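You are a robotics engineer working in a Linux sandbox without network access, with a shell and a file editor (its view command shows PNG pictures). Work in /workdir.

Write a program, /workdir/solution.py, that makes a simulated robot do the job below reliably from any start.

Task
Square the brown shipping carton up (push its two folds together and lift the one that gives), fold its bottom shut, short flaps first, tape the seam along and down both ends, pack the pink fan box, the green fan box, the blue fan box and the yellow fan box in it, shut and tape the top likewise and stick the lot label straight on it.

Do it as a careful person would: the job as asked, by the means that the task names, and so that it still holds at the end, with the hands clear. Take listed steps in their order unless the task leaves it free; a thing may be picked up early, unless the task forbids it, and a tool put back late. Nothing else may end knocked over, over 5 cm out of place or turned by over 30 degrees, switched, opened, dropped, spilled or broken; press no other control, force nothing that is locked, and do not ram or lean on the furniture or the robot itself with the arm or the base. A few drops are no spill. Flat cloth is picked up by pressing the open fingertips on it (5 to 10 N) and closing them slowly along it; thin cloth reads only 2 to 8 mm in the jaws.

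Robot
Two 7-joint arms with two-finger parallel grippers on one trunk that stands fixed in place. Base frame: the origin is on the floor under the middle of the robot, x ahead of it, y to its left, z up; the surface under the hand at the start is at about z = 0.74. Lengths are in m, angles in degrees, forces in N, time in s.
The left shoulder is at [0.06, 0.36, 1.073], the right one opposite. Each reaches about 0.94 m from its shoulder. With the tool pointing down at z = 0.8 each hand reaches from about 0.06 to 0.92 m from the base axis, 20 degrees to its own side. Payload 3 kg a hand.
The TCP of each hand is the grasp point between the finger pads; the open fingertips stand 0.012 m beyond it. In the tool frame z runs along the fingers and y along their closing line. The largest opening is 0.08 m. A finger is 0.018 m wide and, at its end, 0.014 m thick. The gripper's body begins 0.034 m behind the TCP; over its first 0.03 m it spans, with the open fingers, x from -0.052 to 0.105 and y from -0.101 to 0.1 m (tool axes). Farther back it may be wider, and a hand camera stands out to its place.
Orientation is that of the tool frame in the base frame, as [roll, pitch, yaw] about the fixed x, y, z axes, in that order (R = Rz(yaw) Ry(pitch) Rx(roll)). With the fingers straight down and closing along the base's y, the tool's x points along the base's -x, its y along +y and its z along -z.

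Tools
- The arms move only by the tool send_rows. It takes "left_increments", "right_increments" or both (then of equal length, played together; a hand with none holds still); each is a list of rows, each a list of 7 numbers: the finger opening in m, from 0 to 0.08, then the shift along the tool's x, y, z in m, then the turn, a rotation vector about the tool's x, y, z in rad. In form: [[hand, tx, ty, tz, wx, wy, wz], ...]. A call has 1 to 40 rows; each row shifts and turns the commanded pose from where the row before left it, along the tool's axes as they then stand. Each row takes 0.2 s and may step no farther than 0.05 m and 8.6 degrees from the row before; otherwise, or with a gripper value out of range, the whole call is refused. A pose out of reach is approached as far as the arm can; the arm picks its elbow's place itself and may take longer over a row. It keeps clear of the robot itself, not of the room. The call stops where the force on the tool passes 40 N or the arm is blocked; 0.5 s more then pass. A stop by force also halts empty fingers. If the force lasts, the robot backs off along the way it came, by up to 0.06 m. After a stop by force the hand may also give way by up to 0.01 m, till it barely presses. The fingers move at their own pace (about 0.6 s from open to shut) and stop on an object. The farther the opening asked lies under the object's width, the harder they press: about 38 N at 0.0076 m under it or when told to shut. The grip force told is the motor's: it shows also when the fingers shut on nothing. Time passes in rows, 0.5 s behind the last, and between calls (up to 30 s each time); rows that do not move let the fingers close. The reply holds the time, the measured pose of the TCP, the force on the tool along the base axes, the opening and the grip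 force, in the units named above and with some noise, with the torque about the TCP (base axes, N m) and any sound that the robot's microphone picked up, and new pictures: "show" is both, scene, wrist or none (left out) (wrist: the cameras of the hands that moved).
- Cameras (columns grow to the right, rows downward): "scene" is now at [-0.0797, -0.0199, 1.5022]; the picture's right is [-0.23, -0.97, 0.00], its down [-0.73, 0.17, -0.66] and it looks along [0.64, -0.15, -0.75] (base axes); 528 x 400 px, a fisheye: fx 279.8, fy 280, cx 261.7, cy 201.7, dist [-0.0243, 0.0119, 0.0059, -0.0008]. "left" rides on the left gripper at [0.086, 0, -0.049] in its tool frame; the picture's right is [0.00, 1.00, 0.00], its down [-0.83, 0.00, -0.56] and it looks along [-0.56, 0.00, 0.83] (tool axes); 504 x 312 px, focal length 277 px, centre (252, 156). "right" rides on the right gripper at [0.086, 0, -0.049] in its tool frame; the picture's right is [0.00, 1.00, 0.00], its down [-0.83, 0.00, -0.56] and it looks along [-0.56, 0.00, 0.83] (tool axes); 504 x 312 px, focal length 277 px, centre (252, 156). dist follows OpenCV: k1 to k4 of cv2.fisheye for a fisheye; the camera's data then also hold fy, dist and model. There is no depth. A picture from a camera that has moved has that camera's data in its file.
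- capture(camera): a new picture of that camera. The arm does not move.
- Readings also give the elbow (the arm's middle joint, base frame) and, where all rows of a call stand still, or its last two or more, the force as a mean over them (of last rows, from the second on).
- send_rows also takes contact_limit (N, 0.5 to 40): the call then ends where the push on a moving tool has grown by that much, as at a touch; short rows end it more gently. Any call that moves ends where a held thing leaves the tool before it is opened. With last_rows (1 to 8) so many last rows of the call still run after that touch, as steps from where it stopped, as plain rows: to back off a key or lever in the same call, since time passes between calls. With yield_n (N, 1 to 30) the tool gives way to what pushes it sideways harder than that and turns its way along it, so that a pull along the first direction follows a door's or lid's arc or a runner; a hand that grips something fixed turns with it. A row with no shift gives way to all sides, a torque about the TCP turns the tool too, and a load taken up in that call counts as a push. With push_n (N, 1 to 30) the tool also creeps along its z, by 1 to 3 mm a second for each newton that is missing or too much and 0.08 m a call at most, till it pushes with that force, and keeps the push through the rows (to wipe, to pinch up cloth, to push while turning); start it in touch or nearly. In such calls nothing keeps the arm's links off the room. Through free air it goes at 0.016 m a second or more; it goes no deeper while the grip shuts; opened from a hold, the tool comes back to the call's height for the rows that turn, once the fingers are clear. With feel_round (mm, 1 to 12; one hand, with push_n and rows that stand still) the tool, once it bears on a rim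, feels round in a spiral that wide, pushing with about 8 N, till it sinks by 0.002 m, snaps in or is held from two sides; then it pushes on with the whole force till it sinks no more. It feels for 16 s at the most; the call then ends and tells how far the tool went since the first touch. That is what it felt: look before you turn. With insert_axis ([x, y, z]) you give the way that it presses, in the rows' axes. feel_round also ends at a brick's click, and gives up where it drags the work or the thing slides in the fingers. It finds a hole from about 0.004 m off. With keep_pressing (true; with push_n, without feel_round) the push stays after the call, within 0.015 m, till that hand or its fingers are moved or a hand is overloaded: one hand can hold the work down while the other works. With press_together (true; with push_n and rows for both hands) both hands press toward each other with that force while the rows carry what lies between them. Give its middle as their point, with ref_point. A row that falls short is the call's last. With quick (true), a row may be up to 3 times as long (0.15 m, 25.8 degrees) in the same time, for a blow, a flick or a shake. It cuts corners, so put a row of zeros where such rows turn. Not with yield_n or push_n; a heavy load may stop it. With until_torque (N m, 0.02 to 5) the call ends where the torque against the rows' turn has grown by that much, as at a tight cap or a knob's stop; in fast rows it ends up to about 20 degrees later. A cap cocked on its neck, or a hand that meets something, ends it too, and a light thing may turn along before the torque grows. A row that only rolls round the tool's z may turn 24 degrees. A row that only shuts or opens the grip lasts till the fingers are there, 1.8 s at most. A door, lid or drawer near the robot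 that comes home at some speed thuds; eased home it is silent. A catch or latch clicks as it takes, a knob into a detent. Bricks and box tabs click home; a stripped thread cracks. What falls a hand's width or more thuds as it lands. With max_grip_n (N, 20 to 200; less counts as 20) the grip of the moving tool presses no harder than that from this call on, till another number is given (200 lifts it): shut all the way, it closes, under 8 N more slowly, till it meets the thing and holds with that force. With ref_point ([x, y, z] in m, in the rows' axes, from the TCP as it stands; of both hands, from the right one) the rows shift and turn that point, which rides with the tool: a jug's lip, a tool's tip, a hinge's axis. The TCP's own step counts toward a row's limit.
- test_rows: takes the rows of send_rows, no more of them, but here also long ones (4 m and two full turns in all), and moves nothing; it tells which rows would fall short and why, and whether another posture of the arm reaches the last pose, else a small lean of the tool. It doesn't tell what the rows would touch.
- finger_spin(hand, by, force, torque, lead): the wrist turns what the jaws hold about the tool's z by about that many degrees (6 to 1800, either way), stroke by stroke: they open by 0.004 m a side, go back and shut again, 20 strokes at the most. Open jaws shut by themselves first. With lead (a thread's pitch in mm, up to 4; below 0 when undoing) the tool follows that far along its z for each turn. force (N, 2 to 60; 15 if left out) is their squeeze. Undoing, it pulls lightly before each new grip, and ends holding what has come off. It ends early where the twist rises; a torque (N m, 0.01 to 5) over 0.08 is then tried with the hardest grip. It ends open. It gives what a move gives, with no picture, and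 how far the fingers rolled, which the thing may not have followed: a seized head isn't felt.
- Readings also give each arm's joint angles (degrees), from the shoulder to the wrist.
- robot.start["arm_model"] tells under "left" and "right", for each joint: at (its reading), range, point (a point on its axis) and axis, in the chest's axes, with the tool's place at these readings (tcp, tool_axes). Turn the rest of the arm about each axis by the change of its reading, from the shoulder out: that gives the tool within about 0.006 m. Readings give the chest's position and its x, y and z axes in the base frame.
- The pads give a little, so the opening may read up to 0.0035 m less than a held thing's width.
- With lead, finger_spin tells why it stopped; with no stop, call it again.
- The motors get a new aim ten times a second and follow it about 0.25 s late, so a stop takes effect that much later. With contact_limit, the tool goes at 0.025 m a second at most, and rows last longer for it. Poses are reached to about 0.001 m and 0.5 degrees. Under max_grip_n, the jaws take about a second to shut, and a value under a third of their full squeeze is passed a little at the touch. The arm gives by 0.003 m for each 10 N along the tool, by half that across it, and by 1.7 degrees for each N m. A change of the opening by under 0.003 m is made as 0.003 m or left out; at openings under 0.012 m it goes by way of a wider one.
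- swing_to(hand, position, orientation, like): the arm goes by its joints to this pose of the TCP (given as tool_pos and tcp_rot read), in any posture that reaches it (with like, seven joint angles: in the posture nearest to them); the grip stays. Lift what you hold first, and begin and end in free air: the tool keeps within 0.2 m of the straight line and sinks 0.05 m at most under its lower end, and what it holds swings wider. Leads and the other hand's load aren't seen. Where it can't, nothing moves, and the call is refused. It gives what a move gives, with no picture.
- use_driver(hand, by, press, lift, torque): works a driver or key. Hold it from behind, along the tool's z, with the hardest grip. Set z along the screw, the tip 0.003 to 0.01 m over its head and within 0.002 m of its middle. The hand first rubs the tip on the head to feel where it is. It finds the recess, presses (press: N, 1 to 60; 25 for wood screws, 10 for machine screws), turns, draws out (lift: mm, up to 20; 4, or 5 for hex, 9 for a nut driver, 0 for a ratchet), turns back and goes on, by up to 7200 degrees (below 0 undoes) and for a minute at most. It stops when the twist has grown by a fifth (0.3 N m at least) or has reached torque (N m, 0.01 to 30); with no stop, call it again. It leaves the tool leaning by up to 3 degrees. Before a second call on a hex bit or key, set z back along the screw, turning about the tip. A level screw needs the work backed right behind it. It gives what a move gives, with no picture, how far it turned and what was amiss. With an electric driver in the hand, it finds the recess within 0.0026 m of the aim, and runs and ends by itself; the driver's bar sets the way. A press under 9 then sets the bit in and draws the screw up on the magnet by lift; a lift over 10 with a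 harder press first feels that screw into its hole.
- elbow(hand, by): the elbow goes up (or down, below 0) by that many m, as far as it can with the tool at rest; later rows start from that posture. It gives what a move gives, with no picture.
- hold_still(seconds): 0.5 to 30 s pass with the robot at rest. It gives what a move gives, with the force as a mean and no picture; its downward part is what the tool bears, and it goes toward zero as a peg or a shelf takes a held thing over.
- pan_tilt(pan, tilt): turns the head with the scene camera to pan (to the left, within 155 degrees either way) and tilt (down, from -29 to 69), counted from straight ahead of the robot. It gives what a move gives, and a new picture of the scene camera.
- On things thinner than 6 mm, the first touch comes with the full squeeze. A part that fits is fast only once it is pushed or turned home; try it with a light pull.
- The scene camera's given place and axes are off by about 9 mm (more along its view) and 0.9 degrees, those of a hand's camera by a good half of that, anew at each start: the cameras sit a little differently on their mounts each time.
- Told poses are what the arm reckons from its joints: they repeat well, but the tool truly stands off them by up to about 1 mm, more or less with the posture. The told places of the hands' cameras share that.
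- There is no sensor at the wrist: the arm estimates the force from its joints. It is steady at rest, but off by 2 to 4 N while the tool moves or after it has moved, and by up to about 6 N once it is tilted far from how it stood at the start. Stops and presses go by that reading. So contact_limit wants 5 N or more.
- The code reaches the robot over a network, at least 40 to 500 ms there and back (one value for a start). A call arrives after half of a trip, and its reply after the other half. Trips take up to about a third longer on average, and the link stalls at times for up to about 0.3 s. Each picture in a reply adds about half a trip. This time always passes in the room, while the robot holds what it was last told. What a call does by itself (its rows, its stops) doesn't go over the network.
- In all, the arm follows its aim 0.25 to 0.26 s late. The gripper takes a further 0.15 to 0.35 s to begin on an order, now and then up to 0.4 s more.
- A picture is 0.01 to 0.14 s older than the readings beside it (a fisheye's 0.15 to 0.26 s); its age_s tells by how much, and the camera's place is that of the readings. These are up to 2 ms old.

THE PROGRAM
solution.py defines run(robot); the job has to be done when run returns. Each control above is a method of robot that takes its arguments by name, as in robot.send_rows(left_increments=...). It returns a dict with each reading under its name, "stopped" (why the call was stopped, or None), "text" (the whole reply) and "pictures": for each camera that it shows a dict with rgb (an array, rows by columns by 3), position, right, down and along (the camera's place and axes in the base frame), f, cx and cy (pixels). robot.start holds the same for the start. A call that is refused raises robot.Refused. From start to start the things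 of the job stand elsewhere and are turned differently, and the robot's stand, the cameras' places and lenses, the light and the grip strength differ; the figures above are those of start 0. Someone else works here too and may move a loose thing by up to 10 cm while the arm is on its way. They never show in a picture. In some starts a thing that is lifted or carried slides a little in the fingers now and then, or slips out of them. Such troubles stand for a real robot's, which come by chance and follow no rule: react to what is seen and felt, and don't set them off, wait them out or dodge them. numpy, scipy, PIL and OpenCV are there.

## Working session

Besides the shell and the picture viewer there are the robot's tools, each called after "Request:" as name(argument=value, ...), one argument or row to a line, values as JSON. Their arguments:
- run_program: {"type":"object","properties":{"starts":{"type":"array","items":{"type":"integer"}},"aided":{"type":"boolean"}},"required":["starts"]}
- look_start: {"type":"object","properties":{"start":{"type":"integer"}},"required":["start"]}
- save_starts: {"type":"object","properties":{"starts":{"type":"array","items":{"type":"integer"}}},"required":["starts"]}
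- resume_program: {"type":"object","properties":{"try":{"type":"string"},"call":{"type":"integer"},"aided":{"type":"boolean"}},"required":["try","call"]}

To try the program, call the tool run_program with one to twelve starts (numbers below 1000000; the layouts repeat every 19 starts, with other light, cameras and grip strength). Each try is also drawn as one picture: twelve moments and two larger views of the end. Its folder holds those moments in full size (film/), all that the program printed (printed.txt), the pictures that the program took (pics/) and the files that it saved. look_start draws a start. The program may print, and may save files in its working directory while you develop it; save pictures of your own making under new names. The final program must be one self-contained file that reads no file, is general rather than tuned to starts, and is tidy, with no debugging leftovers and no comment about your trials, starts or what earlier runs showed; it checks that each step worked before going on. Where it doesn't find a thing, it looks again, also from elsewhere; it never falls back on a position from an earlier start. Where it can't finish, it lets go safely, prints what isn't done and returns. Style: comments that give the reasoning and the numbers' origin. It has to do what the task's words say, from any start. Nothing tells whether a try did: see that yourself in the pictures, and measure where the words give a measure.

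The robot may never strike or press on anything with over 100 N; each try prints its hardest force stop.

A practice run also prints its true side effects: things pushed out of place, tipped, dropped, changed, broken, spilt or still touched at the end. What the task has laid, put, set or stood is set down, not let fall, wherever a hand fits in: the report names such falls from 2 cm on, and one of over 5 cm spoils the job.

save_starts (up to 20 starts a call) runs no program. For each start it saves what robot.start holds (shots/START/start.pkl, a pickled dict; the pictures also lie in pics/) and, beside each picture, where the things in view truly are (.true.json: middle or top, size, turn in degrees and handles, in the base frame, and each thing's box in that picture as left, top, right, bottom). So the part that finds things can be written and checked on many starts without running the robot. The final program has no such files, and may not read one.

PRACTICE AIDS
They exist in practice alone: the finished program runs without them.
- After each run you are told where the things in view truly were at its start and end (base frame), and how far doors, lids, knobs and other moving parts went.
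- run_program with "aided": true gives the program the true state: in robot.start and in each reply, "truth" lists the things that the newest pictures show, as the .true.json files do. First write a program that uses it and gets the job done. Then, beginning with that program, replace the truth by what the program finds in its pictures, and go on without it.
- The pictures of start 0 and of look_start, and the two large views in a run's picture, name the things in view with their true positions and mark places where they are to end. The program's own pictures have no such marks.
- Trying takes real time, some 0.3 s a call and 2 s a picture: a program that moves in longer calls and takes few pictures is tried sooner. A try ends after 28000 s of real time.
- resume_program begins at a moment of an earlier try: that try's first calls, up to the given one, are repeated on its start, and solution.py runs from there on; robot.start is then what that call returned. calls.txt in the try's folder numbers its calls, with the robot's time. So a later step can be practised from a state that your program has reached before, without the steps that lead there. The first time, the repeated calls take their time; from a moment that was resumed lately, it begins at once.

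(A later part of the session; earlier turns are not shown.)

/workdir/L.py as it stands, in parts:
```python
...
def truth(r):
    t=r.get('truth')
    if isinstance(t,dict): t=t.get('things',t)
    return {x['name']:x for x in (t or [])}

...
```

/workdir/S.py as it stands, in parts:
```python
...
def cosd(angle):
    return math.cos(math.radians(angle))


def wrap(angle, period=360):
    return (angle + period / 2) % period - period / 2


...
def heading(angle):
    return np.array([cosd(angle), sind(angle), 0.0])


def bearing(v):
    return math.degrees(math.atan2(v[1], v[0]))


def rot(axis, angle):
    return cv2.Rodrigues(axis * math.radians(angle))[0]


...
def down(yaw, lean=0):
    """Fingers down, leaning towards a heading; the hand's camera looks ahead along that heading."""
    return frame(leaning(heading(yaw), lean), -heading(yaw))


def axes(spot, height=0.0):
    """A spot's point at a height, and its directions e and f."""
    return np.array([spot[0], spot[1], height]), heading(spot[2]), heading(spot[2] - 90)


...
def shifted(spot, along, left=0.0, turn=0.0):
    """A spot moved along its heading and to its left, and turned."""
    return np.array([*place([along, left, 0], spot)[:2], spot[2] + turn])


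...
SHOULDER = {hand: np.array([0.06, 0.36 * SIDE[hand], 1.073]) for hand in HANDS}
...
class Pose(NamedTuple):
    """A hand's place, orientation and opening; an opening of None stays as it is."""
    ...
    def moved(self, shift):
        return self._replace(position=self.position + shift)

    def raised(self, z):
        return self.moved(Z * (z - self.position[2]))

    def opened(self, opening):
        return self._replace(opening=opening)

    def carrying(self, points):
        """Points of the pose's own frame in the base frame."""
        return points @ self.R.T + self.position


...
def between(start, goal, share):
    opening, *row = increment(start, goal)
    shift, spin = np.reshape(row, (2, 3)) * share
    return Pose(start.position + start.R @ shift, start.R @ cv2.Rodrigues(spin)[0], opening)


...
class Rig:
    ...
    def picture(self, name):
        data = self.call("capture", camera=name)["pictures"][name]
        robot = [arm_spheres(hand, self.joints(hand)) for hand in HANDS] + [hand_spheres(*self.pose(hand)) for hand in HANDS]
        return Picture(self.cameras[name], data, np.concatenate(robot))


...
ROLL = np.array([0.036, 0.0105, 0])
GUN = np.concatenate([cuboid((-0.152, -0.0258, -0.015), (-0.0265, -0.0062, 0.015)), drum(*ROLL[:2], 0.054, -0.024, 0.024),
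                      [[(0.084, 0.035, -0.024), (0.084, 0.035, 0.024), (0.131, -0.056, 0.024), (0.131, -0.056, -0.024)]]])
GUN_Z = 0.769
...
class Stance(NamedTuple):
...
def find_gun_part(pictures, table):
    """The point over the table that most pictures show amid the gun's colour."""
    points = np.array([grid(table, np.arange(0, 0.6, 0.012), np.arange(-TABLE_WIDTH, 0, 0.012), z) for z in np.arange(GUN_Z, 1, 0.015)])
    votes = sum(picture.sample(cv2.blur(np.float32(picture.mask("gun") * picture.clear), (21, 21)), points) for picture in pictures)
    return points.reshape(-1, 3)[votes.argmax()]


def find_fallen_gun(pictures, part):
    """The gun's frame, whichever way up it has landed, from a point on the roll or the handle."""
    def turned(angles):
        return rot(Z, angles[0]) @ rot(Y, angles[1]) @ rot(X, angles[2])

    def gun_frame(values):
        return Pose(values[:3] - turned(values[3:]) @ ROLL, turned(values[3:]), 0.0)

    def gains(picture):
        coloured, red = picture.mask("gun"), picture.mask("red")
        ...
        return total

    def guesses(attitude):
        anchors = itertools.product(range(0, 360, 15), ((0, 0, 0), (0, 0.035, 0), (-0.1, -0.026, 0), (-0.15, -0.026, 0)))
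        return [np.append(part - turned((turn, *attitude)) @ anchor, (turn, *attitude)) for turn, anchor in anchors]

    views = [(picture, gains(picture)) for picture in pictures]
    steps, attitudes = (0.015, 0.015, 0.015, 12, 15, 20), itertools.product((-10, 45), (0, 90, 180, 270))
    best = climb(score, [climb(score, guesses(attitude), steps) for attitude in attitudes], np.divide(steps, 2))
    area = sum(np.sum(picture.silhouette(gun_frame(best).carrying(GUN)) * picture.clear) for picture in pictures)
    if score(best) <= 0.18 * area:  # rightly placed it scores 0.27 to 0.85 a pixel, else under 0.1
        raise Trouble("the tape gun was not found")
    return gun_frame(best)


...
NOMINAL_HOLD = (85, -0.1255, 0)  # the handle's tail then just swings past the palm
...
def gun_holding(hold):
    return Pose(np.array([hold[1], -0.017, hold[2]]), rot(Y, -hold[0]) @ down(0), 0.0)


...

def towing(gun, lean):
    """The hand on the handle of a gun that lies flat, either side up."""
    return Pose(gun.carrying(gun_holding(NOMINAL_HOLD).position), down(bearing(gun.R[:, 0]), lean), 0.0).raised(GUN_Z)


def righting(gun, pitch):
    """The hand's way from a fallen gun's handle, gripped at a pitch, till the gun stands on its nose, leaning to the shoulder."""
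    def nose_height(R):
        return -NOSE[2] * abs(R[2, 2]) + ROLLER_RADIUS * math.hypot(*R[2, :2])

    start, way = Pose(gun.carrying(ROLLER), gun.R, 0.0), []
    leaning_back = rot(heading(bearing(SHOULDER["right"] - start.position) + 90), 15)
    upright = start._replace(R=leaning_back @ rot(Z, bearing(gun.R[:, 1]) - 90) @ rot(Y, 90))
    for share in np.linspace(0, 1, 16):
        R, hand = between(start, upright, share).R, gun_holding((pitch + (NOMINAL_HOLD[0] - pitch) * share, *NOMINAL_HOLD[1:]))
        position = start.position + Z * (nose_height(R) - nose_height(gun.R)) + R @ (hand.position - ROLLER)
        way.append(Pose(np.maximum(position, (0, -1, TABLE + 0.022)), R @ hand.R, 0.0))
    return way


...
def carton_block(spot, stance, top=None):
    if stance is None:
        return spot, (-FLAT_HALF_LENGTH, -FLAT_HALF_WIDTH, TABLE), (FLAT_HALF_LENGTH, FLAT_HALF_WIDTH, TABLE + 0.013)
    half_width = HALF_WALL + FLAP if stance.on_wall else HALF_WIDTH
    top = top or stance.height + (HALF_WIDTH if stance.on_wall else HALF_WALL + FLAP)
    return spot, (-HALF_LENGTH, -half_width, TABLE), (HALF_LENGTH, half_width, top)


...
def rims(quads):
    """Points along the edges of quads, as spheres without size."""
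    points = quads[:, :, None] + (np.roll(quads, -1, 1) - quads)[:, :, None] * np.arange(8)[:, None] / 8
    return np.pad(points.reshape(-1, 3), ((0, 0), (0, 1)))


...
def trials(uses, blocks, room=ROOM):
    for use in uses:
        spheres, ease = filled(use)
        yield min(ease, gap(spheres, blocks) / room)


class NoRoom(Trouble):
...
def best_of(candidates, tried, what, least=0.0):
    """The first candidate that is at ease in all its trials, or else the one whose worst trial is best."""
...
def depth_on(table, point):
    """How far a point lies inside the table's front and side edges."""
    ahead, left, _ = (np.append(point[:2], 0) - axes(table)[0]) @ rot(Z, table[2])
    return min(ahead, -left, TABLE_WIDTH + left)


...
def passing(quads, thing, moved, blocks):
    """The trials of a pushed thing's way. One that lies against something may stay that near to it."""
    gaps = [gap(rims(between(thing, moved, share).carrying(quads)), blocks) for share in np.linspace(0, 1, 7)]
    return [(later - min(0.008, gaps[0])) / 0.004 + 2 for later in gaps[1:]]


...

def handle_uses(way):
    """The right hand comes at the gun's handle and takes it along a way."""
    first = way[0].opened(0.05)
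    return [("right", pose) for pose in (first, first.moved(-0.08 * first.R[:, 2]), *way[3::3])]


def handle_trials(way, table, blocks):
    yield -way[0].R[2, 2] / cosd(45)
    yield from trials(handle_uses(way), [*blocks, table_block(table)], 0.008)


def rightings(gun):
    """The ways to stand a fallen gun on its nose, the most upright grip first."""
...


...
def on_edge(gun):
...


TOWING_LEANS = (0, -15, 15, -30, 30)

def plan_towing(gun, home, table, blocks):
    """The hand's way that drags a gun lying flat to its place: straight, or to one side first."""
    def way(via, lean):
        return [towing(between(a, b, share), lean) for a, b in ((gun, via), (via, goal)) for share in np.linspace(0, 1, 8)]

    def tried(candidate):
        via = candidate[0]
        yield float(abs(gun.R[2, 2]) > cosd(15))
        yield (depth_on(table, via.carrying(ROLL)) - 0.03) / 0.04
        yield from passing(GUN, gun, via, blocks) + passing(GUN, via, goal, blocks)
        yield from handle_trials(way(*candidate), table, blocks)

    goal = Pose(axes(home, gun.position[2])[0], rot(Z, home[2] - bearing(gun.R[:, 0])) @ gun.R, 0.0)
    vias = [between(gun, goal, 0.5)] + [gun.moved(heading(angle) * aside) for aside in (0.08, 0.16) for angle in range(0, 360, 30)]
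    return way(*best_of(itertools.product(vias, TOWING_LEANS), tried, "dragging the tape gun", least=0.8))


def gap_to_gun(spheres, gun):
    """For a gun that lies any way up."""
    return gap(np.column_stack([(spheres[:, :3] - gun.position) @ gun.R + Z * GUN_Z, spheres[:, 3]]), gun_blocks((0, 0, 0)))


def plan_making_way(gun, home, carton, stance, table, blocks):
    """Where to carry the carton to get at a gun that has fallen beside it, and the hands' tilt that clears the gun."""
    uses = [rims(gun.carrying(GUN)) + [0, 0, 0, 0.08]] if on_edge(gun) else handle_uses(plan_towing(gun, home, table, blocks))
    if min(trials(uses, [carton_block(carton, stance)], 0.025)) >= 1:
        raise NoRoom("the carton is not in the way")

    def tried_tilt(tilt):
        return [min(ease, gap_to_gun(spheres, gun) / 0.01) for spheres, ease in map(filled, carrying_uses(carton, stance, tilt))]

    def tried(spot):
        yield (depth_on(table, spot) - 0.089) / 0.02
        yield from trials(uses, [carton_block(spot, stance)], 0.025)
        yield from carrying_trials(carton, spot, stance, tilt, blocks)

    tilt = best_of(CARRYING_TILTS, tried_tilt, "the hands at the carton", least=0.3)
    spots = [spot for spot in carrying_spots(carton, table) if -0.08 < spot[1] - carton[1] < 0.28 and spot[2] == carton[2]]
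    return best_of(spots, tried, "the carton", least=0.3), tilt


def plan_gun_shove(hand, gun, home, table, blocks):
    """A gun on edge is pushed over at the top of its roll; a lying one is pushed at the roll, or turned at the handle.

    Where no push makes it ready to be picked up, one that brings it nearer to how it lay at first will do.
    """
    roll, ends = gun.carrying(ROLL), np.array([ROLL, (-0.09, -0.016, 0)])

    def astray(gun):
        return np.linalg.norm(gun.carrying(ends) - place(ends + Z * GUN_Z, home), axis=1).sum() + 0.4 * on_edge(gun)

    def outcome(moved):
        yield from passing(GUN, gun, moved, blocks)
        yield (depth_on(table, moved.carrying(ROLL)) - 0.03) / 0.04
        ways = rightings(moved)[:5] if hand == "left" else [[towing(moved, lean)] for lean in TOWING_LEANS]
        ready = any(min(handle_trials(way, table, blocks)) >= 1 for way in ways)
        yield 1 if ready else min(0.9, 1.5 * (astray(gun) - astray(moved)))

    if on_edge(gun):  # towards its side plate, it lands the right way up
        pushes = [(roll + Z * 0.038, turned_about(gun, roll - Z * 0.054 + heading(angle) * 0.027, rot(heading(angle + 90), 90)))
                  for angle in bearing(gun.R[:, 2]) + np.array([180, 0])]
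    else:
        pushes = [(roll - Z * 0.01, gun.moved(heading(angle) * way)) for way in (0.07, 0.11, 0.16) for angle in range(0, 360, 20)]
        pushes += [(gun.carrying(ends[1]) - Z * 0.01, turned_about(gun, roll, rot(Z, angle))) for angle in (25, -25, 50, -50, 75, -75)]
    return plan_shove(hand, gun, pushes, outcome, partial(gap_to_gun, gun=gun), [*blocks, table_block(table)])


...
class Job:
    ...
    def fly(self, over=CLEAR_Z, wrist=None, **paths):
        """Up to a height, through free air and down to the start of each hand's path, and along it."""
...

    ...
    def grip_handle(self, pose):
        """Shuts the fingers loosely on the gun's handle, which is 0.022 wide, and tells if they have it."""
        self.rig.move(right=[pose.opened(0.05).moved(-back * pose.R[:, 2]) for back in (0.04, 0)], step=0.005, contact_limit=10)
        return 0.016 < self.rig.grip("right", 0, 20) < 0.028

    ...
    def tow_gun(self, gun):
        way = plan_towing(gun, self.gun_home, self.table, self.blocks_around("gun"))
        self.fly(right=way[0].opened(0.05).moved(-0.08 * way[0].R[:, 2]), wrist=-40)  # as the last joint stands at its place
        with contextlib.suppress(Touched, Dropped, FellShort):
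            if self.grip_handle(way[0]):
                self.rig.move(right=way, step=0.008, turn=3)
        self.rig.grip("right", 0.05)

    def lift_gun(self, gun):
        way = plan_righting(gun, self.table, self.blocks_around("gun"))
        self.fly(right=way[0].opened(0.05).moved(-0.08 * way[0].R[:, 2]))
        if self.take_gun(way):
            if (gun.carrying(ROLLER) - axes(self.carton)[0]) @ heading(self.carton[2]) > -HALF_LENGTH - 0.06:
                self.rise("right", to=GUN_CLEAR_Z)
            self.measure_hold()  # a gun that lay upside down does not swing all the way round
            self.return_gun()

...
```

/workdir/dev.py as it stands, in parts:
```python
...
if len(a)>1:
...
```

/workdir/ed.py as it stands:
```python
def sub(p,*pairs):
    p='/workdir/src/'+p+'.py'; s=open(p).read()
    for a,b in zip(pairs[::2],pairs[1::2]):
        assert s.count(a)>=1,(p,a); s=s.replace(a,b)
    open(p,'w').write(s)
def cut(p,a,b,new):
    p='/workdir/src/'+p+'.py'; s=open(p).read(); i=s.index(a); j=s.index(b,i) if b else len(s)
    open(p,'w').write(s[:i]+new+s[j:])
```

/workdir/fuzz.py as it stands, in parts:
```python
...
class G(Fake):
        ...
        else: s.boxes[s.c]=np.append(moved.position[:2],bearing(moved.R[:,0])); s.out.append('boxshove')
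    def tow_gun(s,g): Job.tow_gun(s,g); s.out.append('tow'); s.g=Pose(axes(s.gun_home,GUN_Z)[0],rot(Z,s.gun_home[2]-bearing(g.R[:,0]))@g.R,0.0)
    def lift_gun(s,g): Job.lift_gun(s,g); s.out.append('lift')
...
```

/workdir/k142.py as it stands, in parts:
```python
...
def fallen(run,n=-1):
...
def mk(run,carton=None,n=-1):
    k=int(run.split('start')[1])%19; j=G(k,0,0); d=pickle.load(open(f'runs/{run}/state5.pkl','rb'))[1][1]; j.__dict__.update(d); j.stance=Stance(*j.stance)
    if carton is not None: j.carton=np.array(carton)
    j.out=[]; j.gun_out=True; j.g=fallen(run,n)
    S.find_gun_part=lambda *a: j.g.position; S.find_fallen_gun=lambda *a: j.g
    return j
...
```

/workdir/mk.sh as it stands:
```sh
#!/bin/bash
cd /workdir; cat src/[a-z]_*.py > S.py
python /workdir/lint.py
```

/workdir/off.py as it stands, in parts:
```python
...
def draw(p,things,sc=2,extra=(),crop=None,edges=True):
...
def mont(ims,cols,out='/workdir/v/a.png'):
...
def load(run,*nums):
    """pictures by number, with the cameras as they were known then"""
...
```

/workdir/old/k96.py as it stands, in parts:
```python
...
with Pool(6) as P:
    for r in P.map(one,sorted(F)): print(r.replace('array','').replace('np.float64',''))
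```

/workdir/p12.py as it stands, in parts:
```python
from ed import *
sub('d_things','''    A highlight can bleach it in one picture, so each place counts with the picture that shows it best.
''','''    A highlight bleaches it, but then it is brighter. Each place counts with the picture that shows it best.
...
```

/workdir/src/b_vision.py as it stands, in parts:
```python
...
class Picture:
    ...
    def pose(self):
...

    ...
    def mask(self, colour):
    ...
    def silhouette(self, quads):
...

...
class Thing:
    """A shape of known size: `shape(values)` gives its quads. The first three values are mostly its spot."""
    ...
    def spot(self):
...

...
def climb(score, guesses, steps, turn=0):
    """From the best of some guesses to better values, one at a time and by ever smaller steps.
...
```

View /workdir/v/a.png

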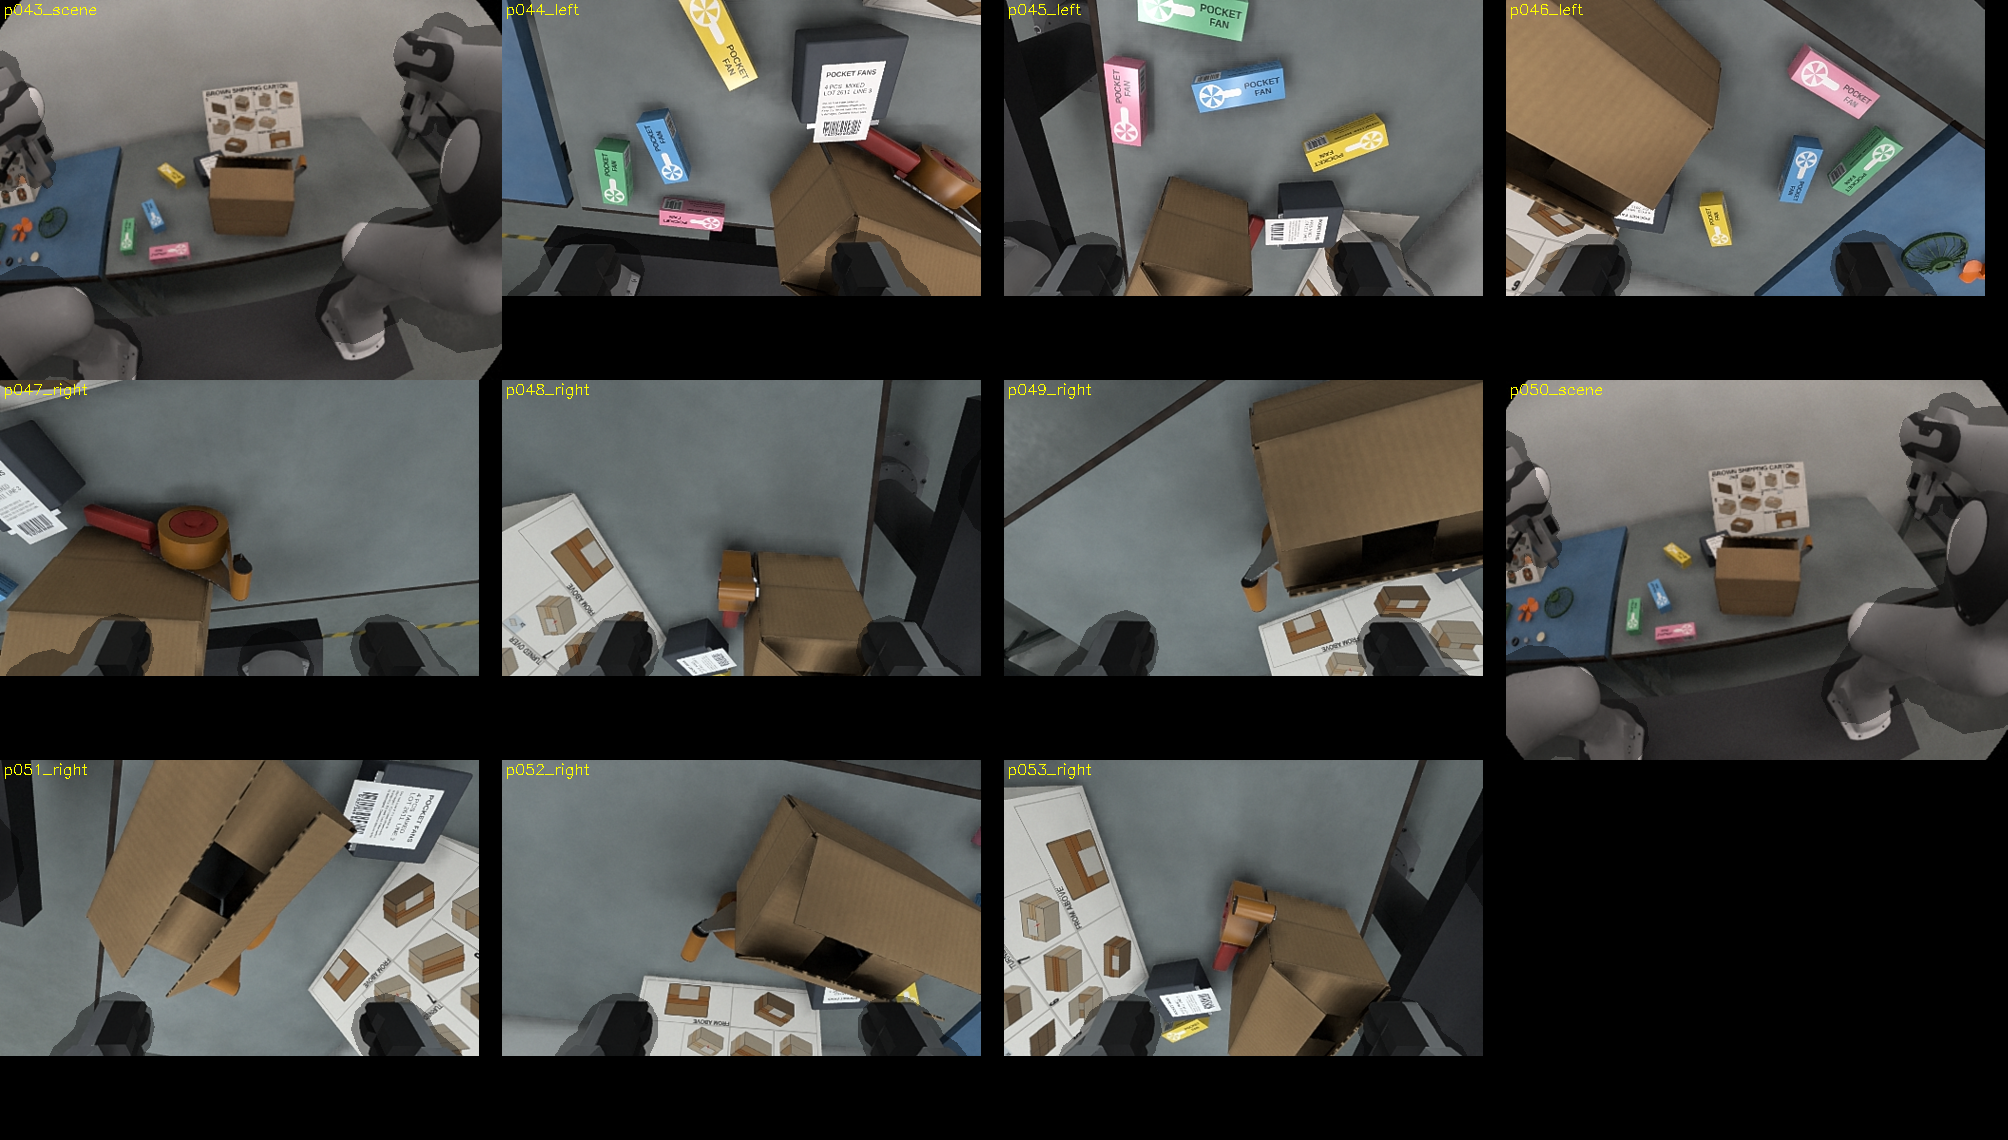

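```bash
cd /workdir && grep -h "^FALLEN" runs/142_start168/log.txt | cut -c8-200 | sed -n 5,14p; cat > k144.py <<'E'
import glob,re,numpy as np
rows=[]
for f in sorted(glob.glob('runs/1[34][0-9]_*/log.txt')):
    last=None
    for l in open(f):
        if l.startswith('FALLEN [') and 'None' not in l:
            a,b=l.split('| true'); v=[np.array(x.split(),float) for x in re.findall(r'\[([-\d. e]+)\]',a)]
            t=[np.array(x.split(','),float) for x in re.findall(r'\[([-\d., e]+)\]',b)]; tilt=float(b.split()[-1])
            d=t[0]-t[1]; d[2]=0; d/=np.linalg.norm(d); n=np.array([-d[1],d[0],0])
            e=(v[1]-t[1]); g=e+(e-(v[0]-t[0]))*0.37
            if last is None or np.linalg.norm(last-t[0])>0.01: rows.append((tilt,abs(g@n),g@d,g[2],f[5:17],l[9:13]))
            last=t[0]
for lo,hi in((0,20),(20,140),(140,181)):
    r=[x for x in rows if lo<=x[0]<hi]; print(lo,len(r),np.percentile([x[1] for x in r],[50,75,90,100]).round(3),np.percentile([x[2] for x in r],[0,10,50,90,100]).round(3),np.percentile([x[3] for x in r],[0,10,50,90,100]).round(3))
E
python k144.py
```

```text
['p155_scene'] [ 0.489 -0.578  0.767] handle [ 0.4   -0.605  0.767] z [-0.02  0.04  1.  ] | true [0.485, -0.576, 0.769] [[0.394, -0.604, 0.769]] 7.0 0
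['p167_scene'] [ 0.502 -0.544  0.768] handle [ 0.414 -0.575  0.766] z [-0.   -0.04  1.  ] | true [0.499, -0.543, 0.769] [[0.409, -0.574, 0.769]] 9.0 0
['p190_scene'] [ 0.359 -0.345  0.766] handle [ 0.376 -0.437  0.762] z [-0.02  0.04 -1.  ] | true [0.359, -0.344, 0.767] [[0.376, -0.438, 0.761]] 111.0 176
['p202_scene'] [ 0.505 -0.527  0.767] handle [ 0.414 -0.513  0.763] z [ 0.04  0.   -1.  ] | true [0.503, -0.526, 0.768] [[0.41, -0.507, 0.761]] -1.0 174
['p220_scene'] [ 0.506 -0.524  0.765] handle [ 0.416 -0.5    0.761] z [ 0.04 -0.   -1.  ] | true [0.503, -0.524, 0.767] [[0.411, -0.499, 0.761]] -5.0 176
['p232_scene'] [ 0.502 -0.531  0.767] handle [ 0.41  -0.516  0.762] z [ 0.04 -0.04 -1.  ] | true [0.499, -0.529, 0.767] [[0.406, -0.51, 0.761]] -1.0 176
['p250_scene'] [ 0.503 -0.524  0.766] handle [ 0.413 -0.5    0.759] z [ 0.08 -0.01 -1.  ] | true [0.499, -0.525, 0.767] [[0.408, -0.5, 0.761]] -5.0 176
['p262_scene'] [ 0.504 -0.532  0.766] handle [ 0.412 -0.517  0.762] z [ 0.04  0.   -1.  ] | true [0.5, -0.53, 0.767] [[0.407, -0.51, 0.761]] -2.0 176
['p274_scene'] [ 0.504 -0.524  0.767] handle [ 0.414 -0.5    0.76 ] z [ 0.08  0.04 -1.  ] | true [0.5, -0.526, 0.767] [[0.409, -0.5, 0.761]] -5.0 176
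['p286_scene'] [ 0.502 -0.532  0.765] handle [ 0.41  -0.518  0.761] z [ 0.04  0.   -1.  ] | true [0.499, -0.53, 0.767] [[0.406, -0.511, 0.761]] -1.0 176
0 30 [0.002 0.002 0.003 0.072] [-0.     0.002  0.004  0.006  0.026] [-0.024 -0.003 -0.001  0.     0.004]
20 19 [0.001 0.002 0.003 0.004] [0.002 0.003 0.004 0.006 0.011] [-0.012  0.     0.003  0.005  0.006]
140 13 [0.002 0.002 0.005 0.007] [0.    0.002 0.003 0.005 0.006] [-0.002 -0.002  0.002  0.003  0.003]
```

```bash
cd /workdir && sed -n '905,910p;950,954p;493,499p' runs/142_start168/log.txt | cut -c1-200; grep -n "^LIMITS\|^SHOULDER\|TOOL_LENGTH =" -A1 src/a_base.py | cut -c1-200; python - <<'E'
from off import *
ps=load('142_start168',*range(232,243))
import k142
g=k142.fallen('142_start168',9)
ims=[]
for p in ps[4:7]+ps[8:]:
    t=Thing('dark',lambda v:g.carrying(GUN)); ims.append(draw(p,[t],1.3))
mont(ims,3)
E
```

```text
TOW [ 0.37  -0.371  0.769] [ 0.35  -0.464  0.769] [-0.09  0.24 -0.97]
MAKEWAY (array([ 0.4354, -0.1012, 88.9098]), 15)
FIT pink ['p111_s'] [0.5973 0.3168 1.0468] m0.86 n49 | true [0.599, 0.319, 0.759] 0.0 0 
FIT green ['p111_s'] [0.4208 0.259  1.7102] m0.83 n48 | true [0.421, 0.261, 0.759] 0.0 0 
FIT blue ['p111_s'] [ 0.5655  0.1864 14.4376] m1.00 n86 | true [0.566, 0.188, 0.759] -166.0 0 
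FIT yellow ['p111_s'] [  0.8061   0.1317 103.3551] m0.82 n61 | true [0.808, 0.133, 0.759] -78.0 0 
  956.0 swing clasp>fly:1746 L [0.437 0.012 1.103] F[ 2 -1  0] o0.080 J[  2 -17  25 146 103  63  36]   
TOW [ 0.382 -0.497  0.769] [ 0.379 -0.521  0.769] [ 0. -0. -1.]
  1811.0 swing tow_gun>fly:1746 R [ 0.382 -0.497  1.1  ] F[-1  2  1] o0.080 J[-58 -43  30 148  21  72 -38]   
  1816.3 send_ tow_gun>fly:1748 R [ 0.383 -0.497  0.85 ] F[0 0 0] o0.050 J[-68  -5  48 165  14  19 -28]   
  1820.2 send_ tow_gun>grip_handle:2239 R [ 0.383 -0.496  0.769] F[0 2 0] o0.050 J[-54  18  19 158 -48   7  17]   
  1823.3 send_ tow_gun>grip_handle:2240 R [ 0.383 -0.497  0.769] F[0 1 0] o0.022 J[-54  18  19 158 -48   7  18]  G17 
  1827.3 send_ fetch_gun>tow_gun:2275 R [ 0.378 -0.544  0.769] F[1 4 2] o0.022 J[-63  20  22 156 -49   9  -4]   
TOW [ 0.376 -0.518  0.769] [ 0.376 -0.531  0.769] [ 0.  0. -1.]
  1909.4 swing tow_gun>fly:1746 R [ 0.376 -0.517  1.1  ] F[-1  1  1] o0.080 J[-47 -39  18 149  12  69 -39]   
  1914.7 send_ tow_gun>fly:1748 R [ 0.375 -0.518  0.85 ] F[-1  1  2] o0.050 J[-51  -4  26 164   5  19 -31]   
  1918.1 send_ tow_gun>grip_handle:2239 R [ 0.375 -0.517  0.789] F[0 1 1] o0.050 J[-49  12  16 162 -24   8 -10]   STOP stopped in row 14 (right hand): the force on the tool passed its limit at 40 N (t
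LETGO un_path>.Trouble: a move ended early (stopped in row 14 (right hand): the force on the tool passed its limit at 40 N (the readings are from after the stop); the commanded pose is now the measure
123:SHOULDER = {hand: np.array([0.06, 0.36 * SIDE[hand], 1.073]) for hand in HANDS}
124:UPPER_ARM, ELBOW_OFFSET, FOREARM, WRIST_OFFSET, TOOL_LENGTH = 0.316, 0.0825, 0.384, 0.088, 0.207
125-# The elbow's lower limit is raised to 40: the arm is straight at about 27 and has no reserve left there.
126:LIMITS = np.array([[-164, 164], [-99, 99], [-164, 164], [40, 174], [-164, 164], [-33, 179], [-209, 119]])
127-
```

```bash
cd /workdir && cat > e201.py <<'E'
from ed import *
sub('d_things','''((0, 0, 0), (0, 0.035, 0), (-0.1, -0.026, 0), (-0.15, -0.026, 0)))''','''((0, 0, 0), (0, 0.035, 0), (-0.1, -0.026, 0), (-0.15, -0.026, 0), (0.1, -0.06, 0)))''')
sub('d_things','from a point on the roll or the handle','from a point on its roll, handle or nose')
sub('d_things','''    best = climb(score, [climb(score, guesses(attitude), steps) for attitude in attitudes], np.divide(steps, 2))
    area = sum(np.sum(picture.silhouette(gun_frame(best).carrying(GUN)) * picture.clear) for picture in pictures)
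''','''    best = climb(score, [climb(score, guesses(attitude), steps) for attitude in attitudes], np.divide(steps, 2))
    best = climb(score, [best], np.divide(steps, 5))
    area = sum(np.sum(picture.silhouette(gun_frame(best).carrying(GUN)) * picture.clear * ~picture.mask("card")) for picture in pictures)
''')
E
python e201.py && ./mk.sh && cat > k145.py <<'E'
from off import *
import re,sys,time
for run,ns in (('142_start153',[43]),('142_start168',[232,262]),('142_start171',None),('142_start170',[125])):
    if ns is None: ns=[int(re.findall(r"FALLEN \['p(\d+)",open(f'runs/{run}/log.txt').read())[-1])]
    for n in ns:
        ps=load(run,*range(n,n+11)); d=pickle.load(open(f'runs/{run}/state5.pkl','rb'))[1][1]; t=time.time()
        T=[p.truth['red tape gun'] for p in ps if 'red tape gun' in p.truth][0]
        try: g=find_fallen_gun(ps,find_gun_part(ps,d['table']))
        except Trouble as e: print(run,e); continue
        print(run,g.position,g.carrying(np.array([-0.0915, -0.0172, 0])),g.R[:,2],T['centre'],T['handles'],round(time.time()-t))
        pickle.dump(tuple(g),open(f'runs/{run}/g.pkl','wb'))
E
python k145.py
```

```text
142_start153 [ 0.5811 -0.2389  0.7921] [ 0.6039 -0.1501  0.7762] [ 0.9686 -0.2487 -0.    ] [0.581, -0.237, 0.789] [[0.605, -0.147, 0.772]] 14
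142_start168 [ 0.5017 -0.5312  0.7658] [ 0.4098 -0.5164  0.7617] [ 0.0438 -0.0076 -0.999 ] [0.5, -0.536, 0.768] [[0.405, -0.533, 0.761]] 14
142_start168 [ 0.5035 -0.5327  0.7651] [ 0.4118 -0.5179  0.7599] [ 0.0567  0.0015 -0.9984] [0.5, -0.539, 0.767] [[0.406, -0.535, 0.761]] 12
142_start171 [ 0.7581 -0.362   0.7925] [ 0.7618 -0.2736  0.8212] [ 0.2183  0.2932 -0.9308] [0.759, -0.363, 0.793] [[0.761, -0.272, 0.821]] 13
142_start170 [ 0.5219 -0.4404  0.7843] [ 0.4372 -0.4306  0.7469] [ 0.1149  0.9934 -0.    ] [0.52, -0.44, 0.781] [[0.434, -0.429, 0.743]] 13
```

```bash
cd /workdir && cat > e202.py <<'E'
from ed import *
cut('e_poses','def towing(gun, lean):','def righting(','''def towing(gun, lean):
    """The hand on the handle of a gun that lies either side up."""
    point = gun.carrying(gun_holding(NOMINAL_HOLD).position)
    return Pose(point, down(bearing(gun.R[:, 0]), lean), 0.0).raised(max(GUN_Z, point[2] - 0.006))


''')
sub('f_plan','''    first = way[0].opened(0.05)
    return [("right", pose) for pose in (first, first.moved(-0.08 * first.R[:, 2]), *way[3::3])]
''','''    return [("right", pose) for pose in (short_of(way[0], 0), short_of(way[0]), *way[3::3])]
''')
sub('f_plan','''def handle_uses(way):''','''def short_of(pose, back=0.08):
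    """On the way to a fallen gun's handle. The fingers are wide apart, since a gun that lies on its roll goes on turning."""
    return pose.opened(0.066).moved(-back * pose.R[:, 2])


def handle_uses(way):''')
cut('f_plan','def plan_towing(','def gap_to_gun','''def plan_towing(gun, home, table, blocks):
    """The hand's way that drags a lying gun to its place or, if it is upside down, to where it can be stood up.

    The way is straight, or goes to one side first.
    """
    def lying_at(spot):
        return Pose(axes(spot, GUN_Z)[0], rot(Z, spot[2]) @ rot(X, 180 * upside_down), 0.0)

    def tried_goal(spot):
        for turn in (0, -15, 15):
            yield from handle_trials(rightings(lying_at(shifted(spot, 0, 0, turn)))[0], table, blocks)

    def way(via, lean):
        return [towing(between(a, b, share), lean) for a, b in ((gun, via), (via, goal)) for share in np.linspace(0, 1, 8)]

    def tried(candidate):
        via = candidate[0]
        yield float(abs(gun.R[2, 2]) > cosd(30))
        yield (depth_on(table, via.carrying(ROLL)) - 0.03) / 0.04
        yield from passing(GUN, gun, via, blocks) + passing(GUN, via, goal, blocks)
        yield from handle_trials(way(*candidate), table, blocks)

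    upside_down = gun.R[2, 2] < 0
    spots = [home + (ahead, left, turn) for ahead in (0, 0.06, -0.06) for left in (0, 0.08) for turn in (0, -30, 60, -60, 90)]
    goal = lying_at(best_of(spots, tried_goal, "the tape gun", least=-math.inf) if upside_down else home)
    vias = [between(gun, goal, 0.5)] + [gun.moved(heading(angle) * aside) for aside in (0.08, 0.16) for angle in range(0, 360, 30)]
    return way(*best_of(itertools.product(vias, TOWING_LEANS), tried, "dragging the tape gun", least=0.8))


''')
cut('f_plan','''    uses = [rims(gun.carrying(GUN)) + [0, 0, 0, 0.08]] if on_edge''','''    def tried_tilt(tilt):''','''    uses = [rims(gun.carrying(GUN)) + [0, 0, 0, 0.06]] if on_edge(gun) else handle_uses(plan_towing(gun, home, table, blocks))

    def clearance(spot):
        return min(trials(uses, [carton_block(spot, stance)], 0.12 if on_edge(gun) else 0.025))

''')
sub('f_plan','''        yield from trials(uses, [carton_block(spot, stance)], 0.025)
''','''        yield clearance(spot)
''')
sub('f_plan','''    return best_of(spots, tried, "the carton", least=0.3), tilt''','''    return best_of(spots, tried, "the carton", least=max(0.3, clearance(carton) + 0.15)), tilt''')
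sub('g_job','''        self.fly(right=way[0].opened(0.05).moved(-0.08 * way[0].R[:, 2]), wrist=-40)''','''        self.fly(right=short_of(way[0]), wrist=-40)''')
sub('g_job','''        self.fly(right=way[0].opened(0.05).moved(-0.08 * way[0].R[:, 2]))''','''        self.fly(right=short_of(way[0]))''')
sub('g_job','''[pose.opened(0.05).moved(-back * pose.R[:, 2]) for back in (0.04, 0)]''','''[pose.opened(None).moved(-back * pose.R[:, 2]) for back in (0.04, 0)]''')
E
python e202.py && ./mk.sh && sed -i 's/j.g=fallen(run,n)/j.g=Pose(*pickle.load(open(f"runs\/{run}\/g.pkl","rb"))) if glob.glob(f"runs\/{run}\/g.pkl") else fallen(run,n)/' k142.py && python - <<'E'
import re
s=open('fuzz.py').read()
s=s.replace("s.g=Pose(axes(s.gun_home,GUN_Z)[0],rot(Z,s.gun_home[2]-bearing(g.R[:,0]))@g.R,0.0)","a=s.rig.aim['right']; R=rot(Z,bearing(-a.R[:,0]))@rot(X,180*(g.R[2,2]<0)); s.g=Pose(a.position-R@gun_holding(NOMINAL_HOLD).position,R,0.0)")
open('fuzz.py','w').write(s)
E
python k142.py 142_start173 142_start170 142_start168 142_start171 142_start153| sed 's/np.float64//g' | grep -v "^   \[ "; time python fuzz.py 100 -1
```

```text
142_start173 table [0.465 0.33  0.5  ] carton [ 0.585 -0.179 90.097] home [ 0.692 -0.673 18.325] gun [ 0.547 -0.391  0.788] x [ 0.833 -0.272  0.482] z [ 0.31   0.951 -0.   ] depth 0.11026020105746
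   ['g>0.51,0.20', 'carry45[-0.    0.15  0.  ]', 'shover>[ 0.52 -0.46]-47', 'tow']
142_start170 table [0.464 0.432 0.5  ] carton [ 0.605 -0.157 84.103] home [ 0.694 -0.549 18.739] gun [ 0.522 -0.44   0.784] x [ 0.82  -0.095  0.565] z [ 0.115  0.993 -0.   ] depth 0.08542003329542118
   ['carry35[0.01 0.05 0.  ]', 'shover>[ 0.51 -0.51]-41', 'tow']
142_start168 table [0.32 0.38 0.  ] carton [ 0.437 -0.2   89.686] home [ 0.503 -0.542  8.937] gun [ 0.504 -0.533  0.765] x [0.998 0.026 0.057] z [ 0.057  0.001 -0.998] depth 0.21975
   ['lift']
142_start171 table [0.418 0.286 0.   ] carton [ 0.574 -0.178 79.347] home [ 0.74  -0.71   6.577] gun [ 0.758 -0.362  0.792] x [ 0.141 -0.953 -0.267] z [ 0.218  0.293 -0.931] depth 0.33499999999999996
   ['b>0.78,0.23', 'g>0.75,0.02', 'carry15[-0.01  0.2   0.  ]', 'lift']
142_start153 table [0.315 0.377 0.5  ] carton [ 0.493 -0.159 80.324] home [ 0.545 -0.581  7.068] gun [ 0.581 -0.239  0.792] x [-0.233 -0.907  0.35 ] z [ 0.969 -0.249 -0.   ] depth 0.25140261701343075
   ['TROUBLE there is no room for the fingers at the tape gun']
2 edge2 [ 0.67 -0.35] 51 top=False b>0.72,0.17 g>0.60,0.14 carry15[0.02 0.26 0.  ] shover>[ 0.62 -0.31]61 tow
bad 0 [('shov tow', 43), ('tow', 21), ('lift', 16), ('tow lift', 5), ('carr tow', 4), ('carr lift', 2), ('shov carr', 2), ('shov lift', 2), ('g>0. carr', 2), ('b>0. g>0.', 1), ('carr shov', 1), ('shov p>0.', 1)] max time 5.585176467895508
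real	0m29.750s
user	0m55.351s
sys	0m0.112s
```

```bash
cd /workdir && cat > e203.py <<'E'
from ed import *
sub('f_plan','''    yield -way[0].R[2, 2] / cosd(45)
''','''    turn = bearing(-way[0].R[:, 0]) - bearing(way[0].position - SHOULDER["right"])
    yield (abs(wrap(turn + 135)) - 16) / 25  # the last joint cannot turn the hand by -119 to -151 degrees from the arm
    yield -way[0].R[2, 2] / cosd(45)
''')
E
python e203.py && ./mk.sh && python k142.py 142_start168 | tail -1; cat > k143.py <<'E'
from k142 import *
j=mk('142_start153',carton=[0.4767,-0.1534,75.67]); g=j.g; print(j.flaps,j.stance, j.label)
_b=S.best_of
def bo(c,t,what,least=0.0):
    c=list(c); print(what,least,len(c))
    r=sorted(((min(t(x)),i) for i,x in enumerate(c)),reverse=True)[:4]
    for s,i in r: print('   ',c[i] if what!='the fingers' else c[i][0].position,np.round(list(t(c[i])),1)[:12])
    return _b(c,t,what,least)
S.best_of=bo
for f in (j.shove_gun,j.move_carton_from):
    try: f(g)
    except Trouble as e: print(e)
E
python k143.py
```

```text
   ['tow', 'lift']
[90.    48.224 90.    48.135] Stance(on_wall=False, height=0.8765, shut=False) [ 0.677 -0.048 13.772]
the fingers 0.0 0
there is no room for the fingers
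the hands at the carton 0.3 4
    45 [5.6 5.8 5.4 1.9 1.6 2. ]
    35 [5.7 5.9 5.5 2.  0.6 2.1]
    25 [ 5.9  6.   5.6  1.7 -0.4  2.1]
    15 [ 6.2  6.3  5.8  1.3 -0.8  2.3]
the carton 0.3 144
    [ 0.422  0.12  75.67 ] [ 0.8  0.7  0.2 11.1  3.   2.8  3.3  2.9  3.5  2.1  1.   5.6]
    [ 0.442  0.12  75.67 ] [1.8 0.6 0.2 9.5 3.4 3.3 3.7 3.2 3.7 2.4 1.  5.6]
    [ 0.462  0.12  75.67 ] [2.8 0.4 0.2 7.9 3.8 3.6 4.1 3.5 4.  2.7 1.  5.6]
    [ 0.482  0.12  75.67 ] [3.8 0.3 0.2 6.3 4.3 4.1 4.5 3.8 4.3 3.2 1.  5.6]
there is no room for the carton
```

```bash
cd /workdir && cat > e204.py <<'E'
from ed import *
sub('f_plan','''        ready = any(min(handle''','''        ready = not on_edge(moved) and any(min(handle''')
sub('f_plan','''                  for angle in bearing(gun.R[:, 2]) + np.array([180, 0])]
''','''                  for angle in bearing(gun.R[:, 2]) + np.array([180, 0])]
        pushes += [(roll + Z * 0.02, gun.moved(heading(bearing(gun.R[:, 0])) * way)) for way in (0.16, -0.16)]
''')
sub('f_plan','"""A gun on edge is pushed over at the top of its roll; a lying one is pushed at the roll, or turned at the handle.','"""A gun on edge is pushed over or along at the top of its roll; a lying one is pushed at the roll, or turned at the handle.')
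E
python e204.py && ./mk.sh && python k143.py | head -6; python k142.py 142_start153 | tail -1; python fuzz.py 100 -1; python dry.py 1 1 | tail -12 | cut -c1-200
```

```text
[90.    48.224 90.    48.135] Stance(on_wall=False, height=0.8765, shut=False) [ 0.677 -0.048 13.772]
the fingers 0.0 20
    [ 0.604 -0.151  0.83 ] [0.5 3.  3.  3.  3. ]
    [ 0.596 -0.162  0.829] [ 0.5 -0.  -0.  -0.   0.2]
    [ 0.601 -0.163  0.827] [ 0.5 -2.5 -2.4 -2.5 -1.2]
    [ 0.604 -0.151  0.83 ] [ 0.5 -2.8 -2.8 -2.8 -1.6]
   ['shover>[ 0.54 -0.39]-104', 'shover>[ 0.62 -0.41]-84', 'carry15[0.01 0.16 0.  ]', 'lift']
bad 0 [('shov tow', 44), ('tow', 21), ('lift', 14), ('tow lift', 7), ('carr tow', 3), ('carr lift', 2), ('shov carr', 2), ('shov lift', 2), ('g>0. carr', 2), ('shov shov', 1), ('carr shov', 1), ('shov p>0.', 1)] max time 13.313246726989746
8 0 [ 0.564 -0.18  80.   ] g>0.48,0.08 p>0.66,0.23 drag moved y [ 0.754  0.135 20.377] carry15[ -0.01   0.27 -15.  ]
9 0 [ 0.562 -0.18  85.   ] p>0.75,0.35 drag moved g [0.518 0.095 1.93 ] carry15[ 0.01 -0.03  0.  ]
10 0 [ 0.565 -0.18  85.   ] g>0.48,0.08 p>0.69,0.02 moved y [ 0.72   0.124 51.026] carry15[-0.02 -0.13  0.  ]
11 0 [ 0.504 -0.18  80.   ] g>0.48,0.38 p>0.81,0.26 drag moved y [  0.712   0.228 -74.498] carry15[-0.01 -0.05  0.  ]
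12 0 [ 0.508 -0.18  85.   ] moved g [  0.548   0.028 -12.915] g>0.78,0.26 drag carry15[-0.   -0.05  0.  ]
13 0 [ 0.507 -0.2   85.   ] p>0.69,0.35 drag moved g [ 0.519  0.191 -5.787] g>0.51,0.14 shove y [-0.01  0.06]
14 0 [ 0.561 -0.18  85.   ] p>0.78,0.38 drag moved y [  0.664   0.271 -18.155] carry15[-0.01 -0.02  0.  ]
15 0 [ 0.602 -0.16  85.   ] g>0.75,0.14 p>0.51,0.11 drag moved y [  0.814   0.171 -53.105] carry15[-0.01 -0.11  0.  ]
16 0 [ 0.429 -0.2   90.   ] moved g [0.429 0.123 5.926] g>0.42,0.26 p>0.60,0.29 drag drag drag b>0.54,0.20 carry25[ 0.   -0.09  0.  ]
17 0 [ 0.556 -0.2   85.   ] p>0.48,0.26 drag moved b [  0.659   0.3   -18.495] y>0.72,0.17 carry15[-0.   -0.05  0.  ]
18 0 [ 0.597 -0.16  85.   ] p>0.69,0.17 drag moved b [  0.538   0.314 -26.599] carry15[-0.   -0.07  0.  ] lay_in:2542L=0 lay_in:2545L=2 lay_in:2548L=2 lay_in:2551L=1
bad 2 of 19
```

```bash
cd /workdir && python dry.py 1 1 | grep -i "trouble\|=-" | cut -c1-300; ./dev.py
```

```text
0 0 [ 0.57 -0.18 80.  ] b>0.66,0.14 g>0.48,0.08 p>0.51,0.23 drag moved y [  0.939   0.072 -49.626] TROUBLE in pack the yellow fan box: there is no room for the fingers
5 0 [ 0.602 -0.16  85.   ] moved p [  0.637   0.088 -16.114] p>0.54,0.14 lay_in:2542L=-1 lay_in:2545L=-1 lay_in:2548L=-1 lay_in:2551L=-1
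```

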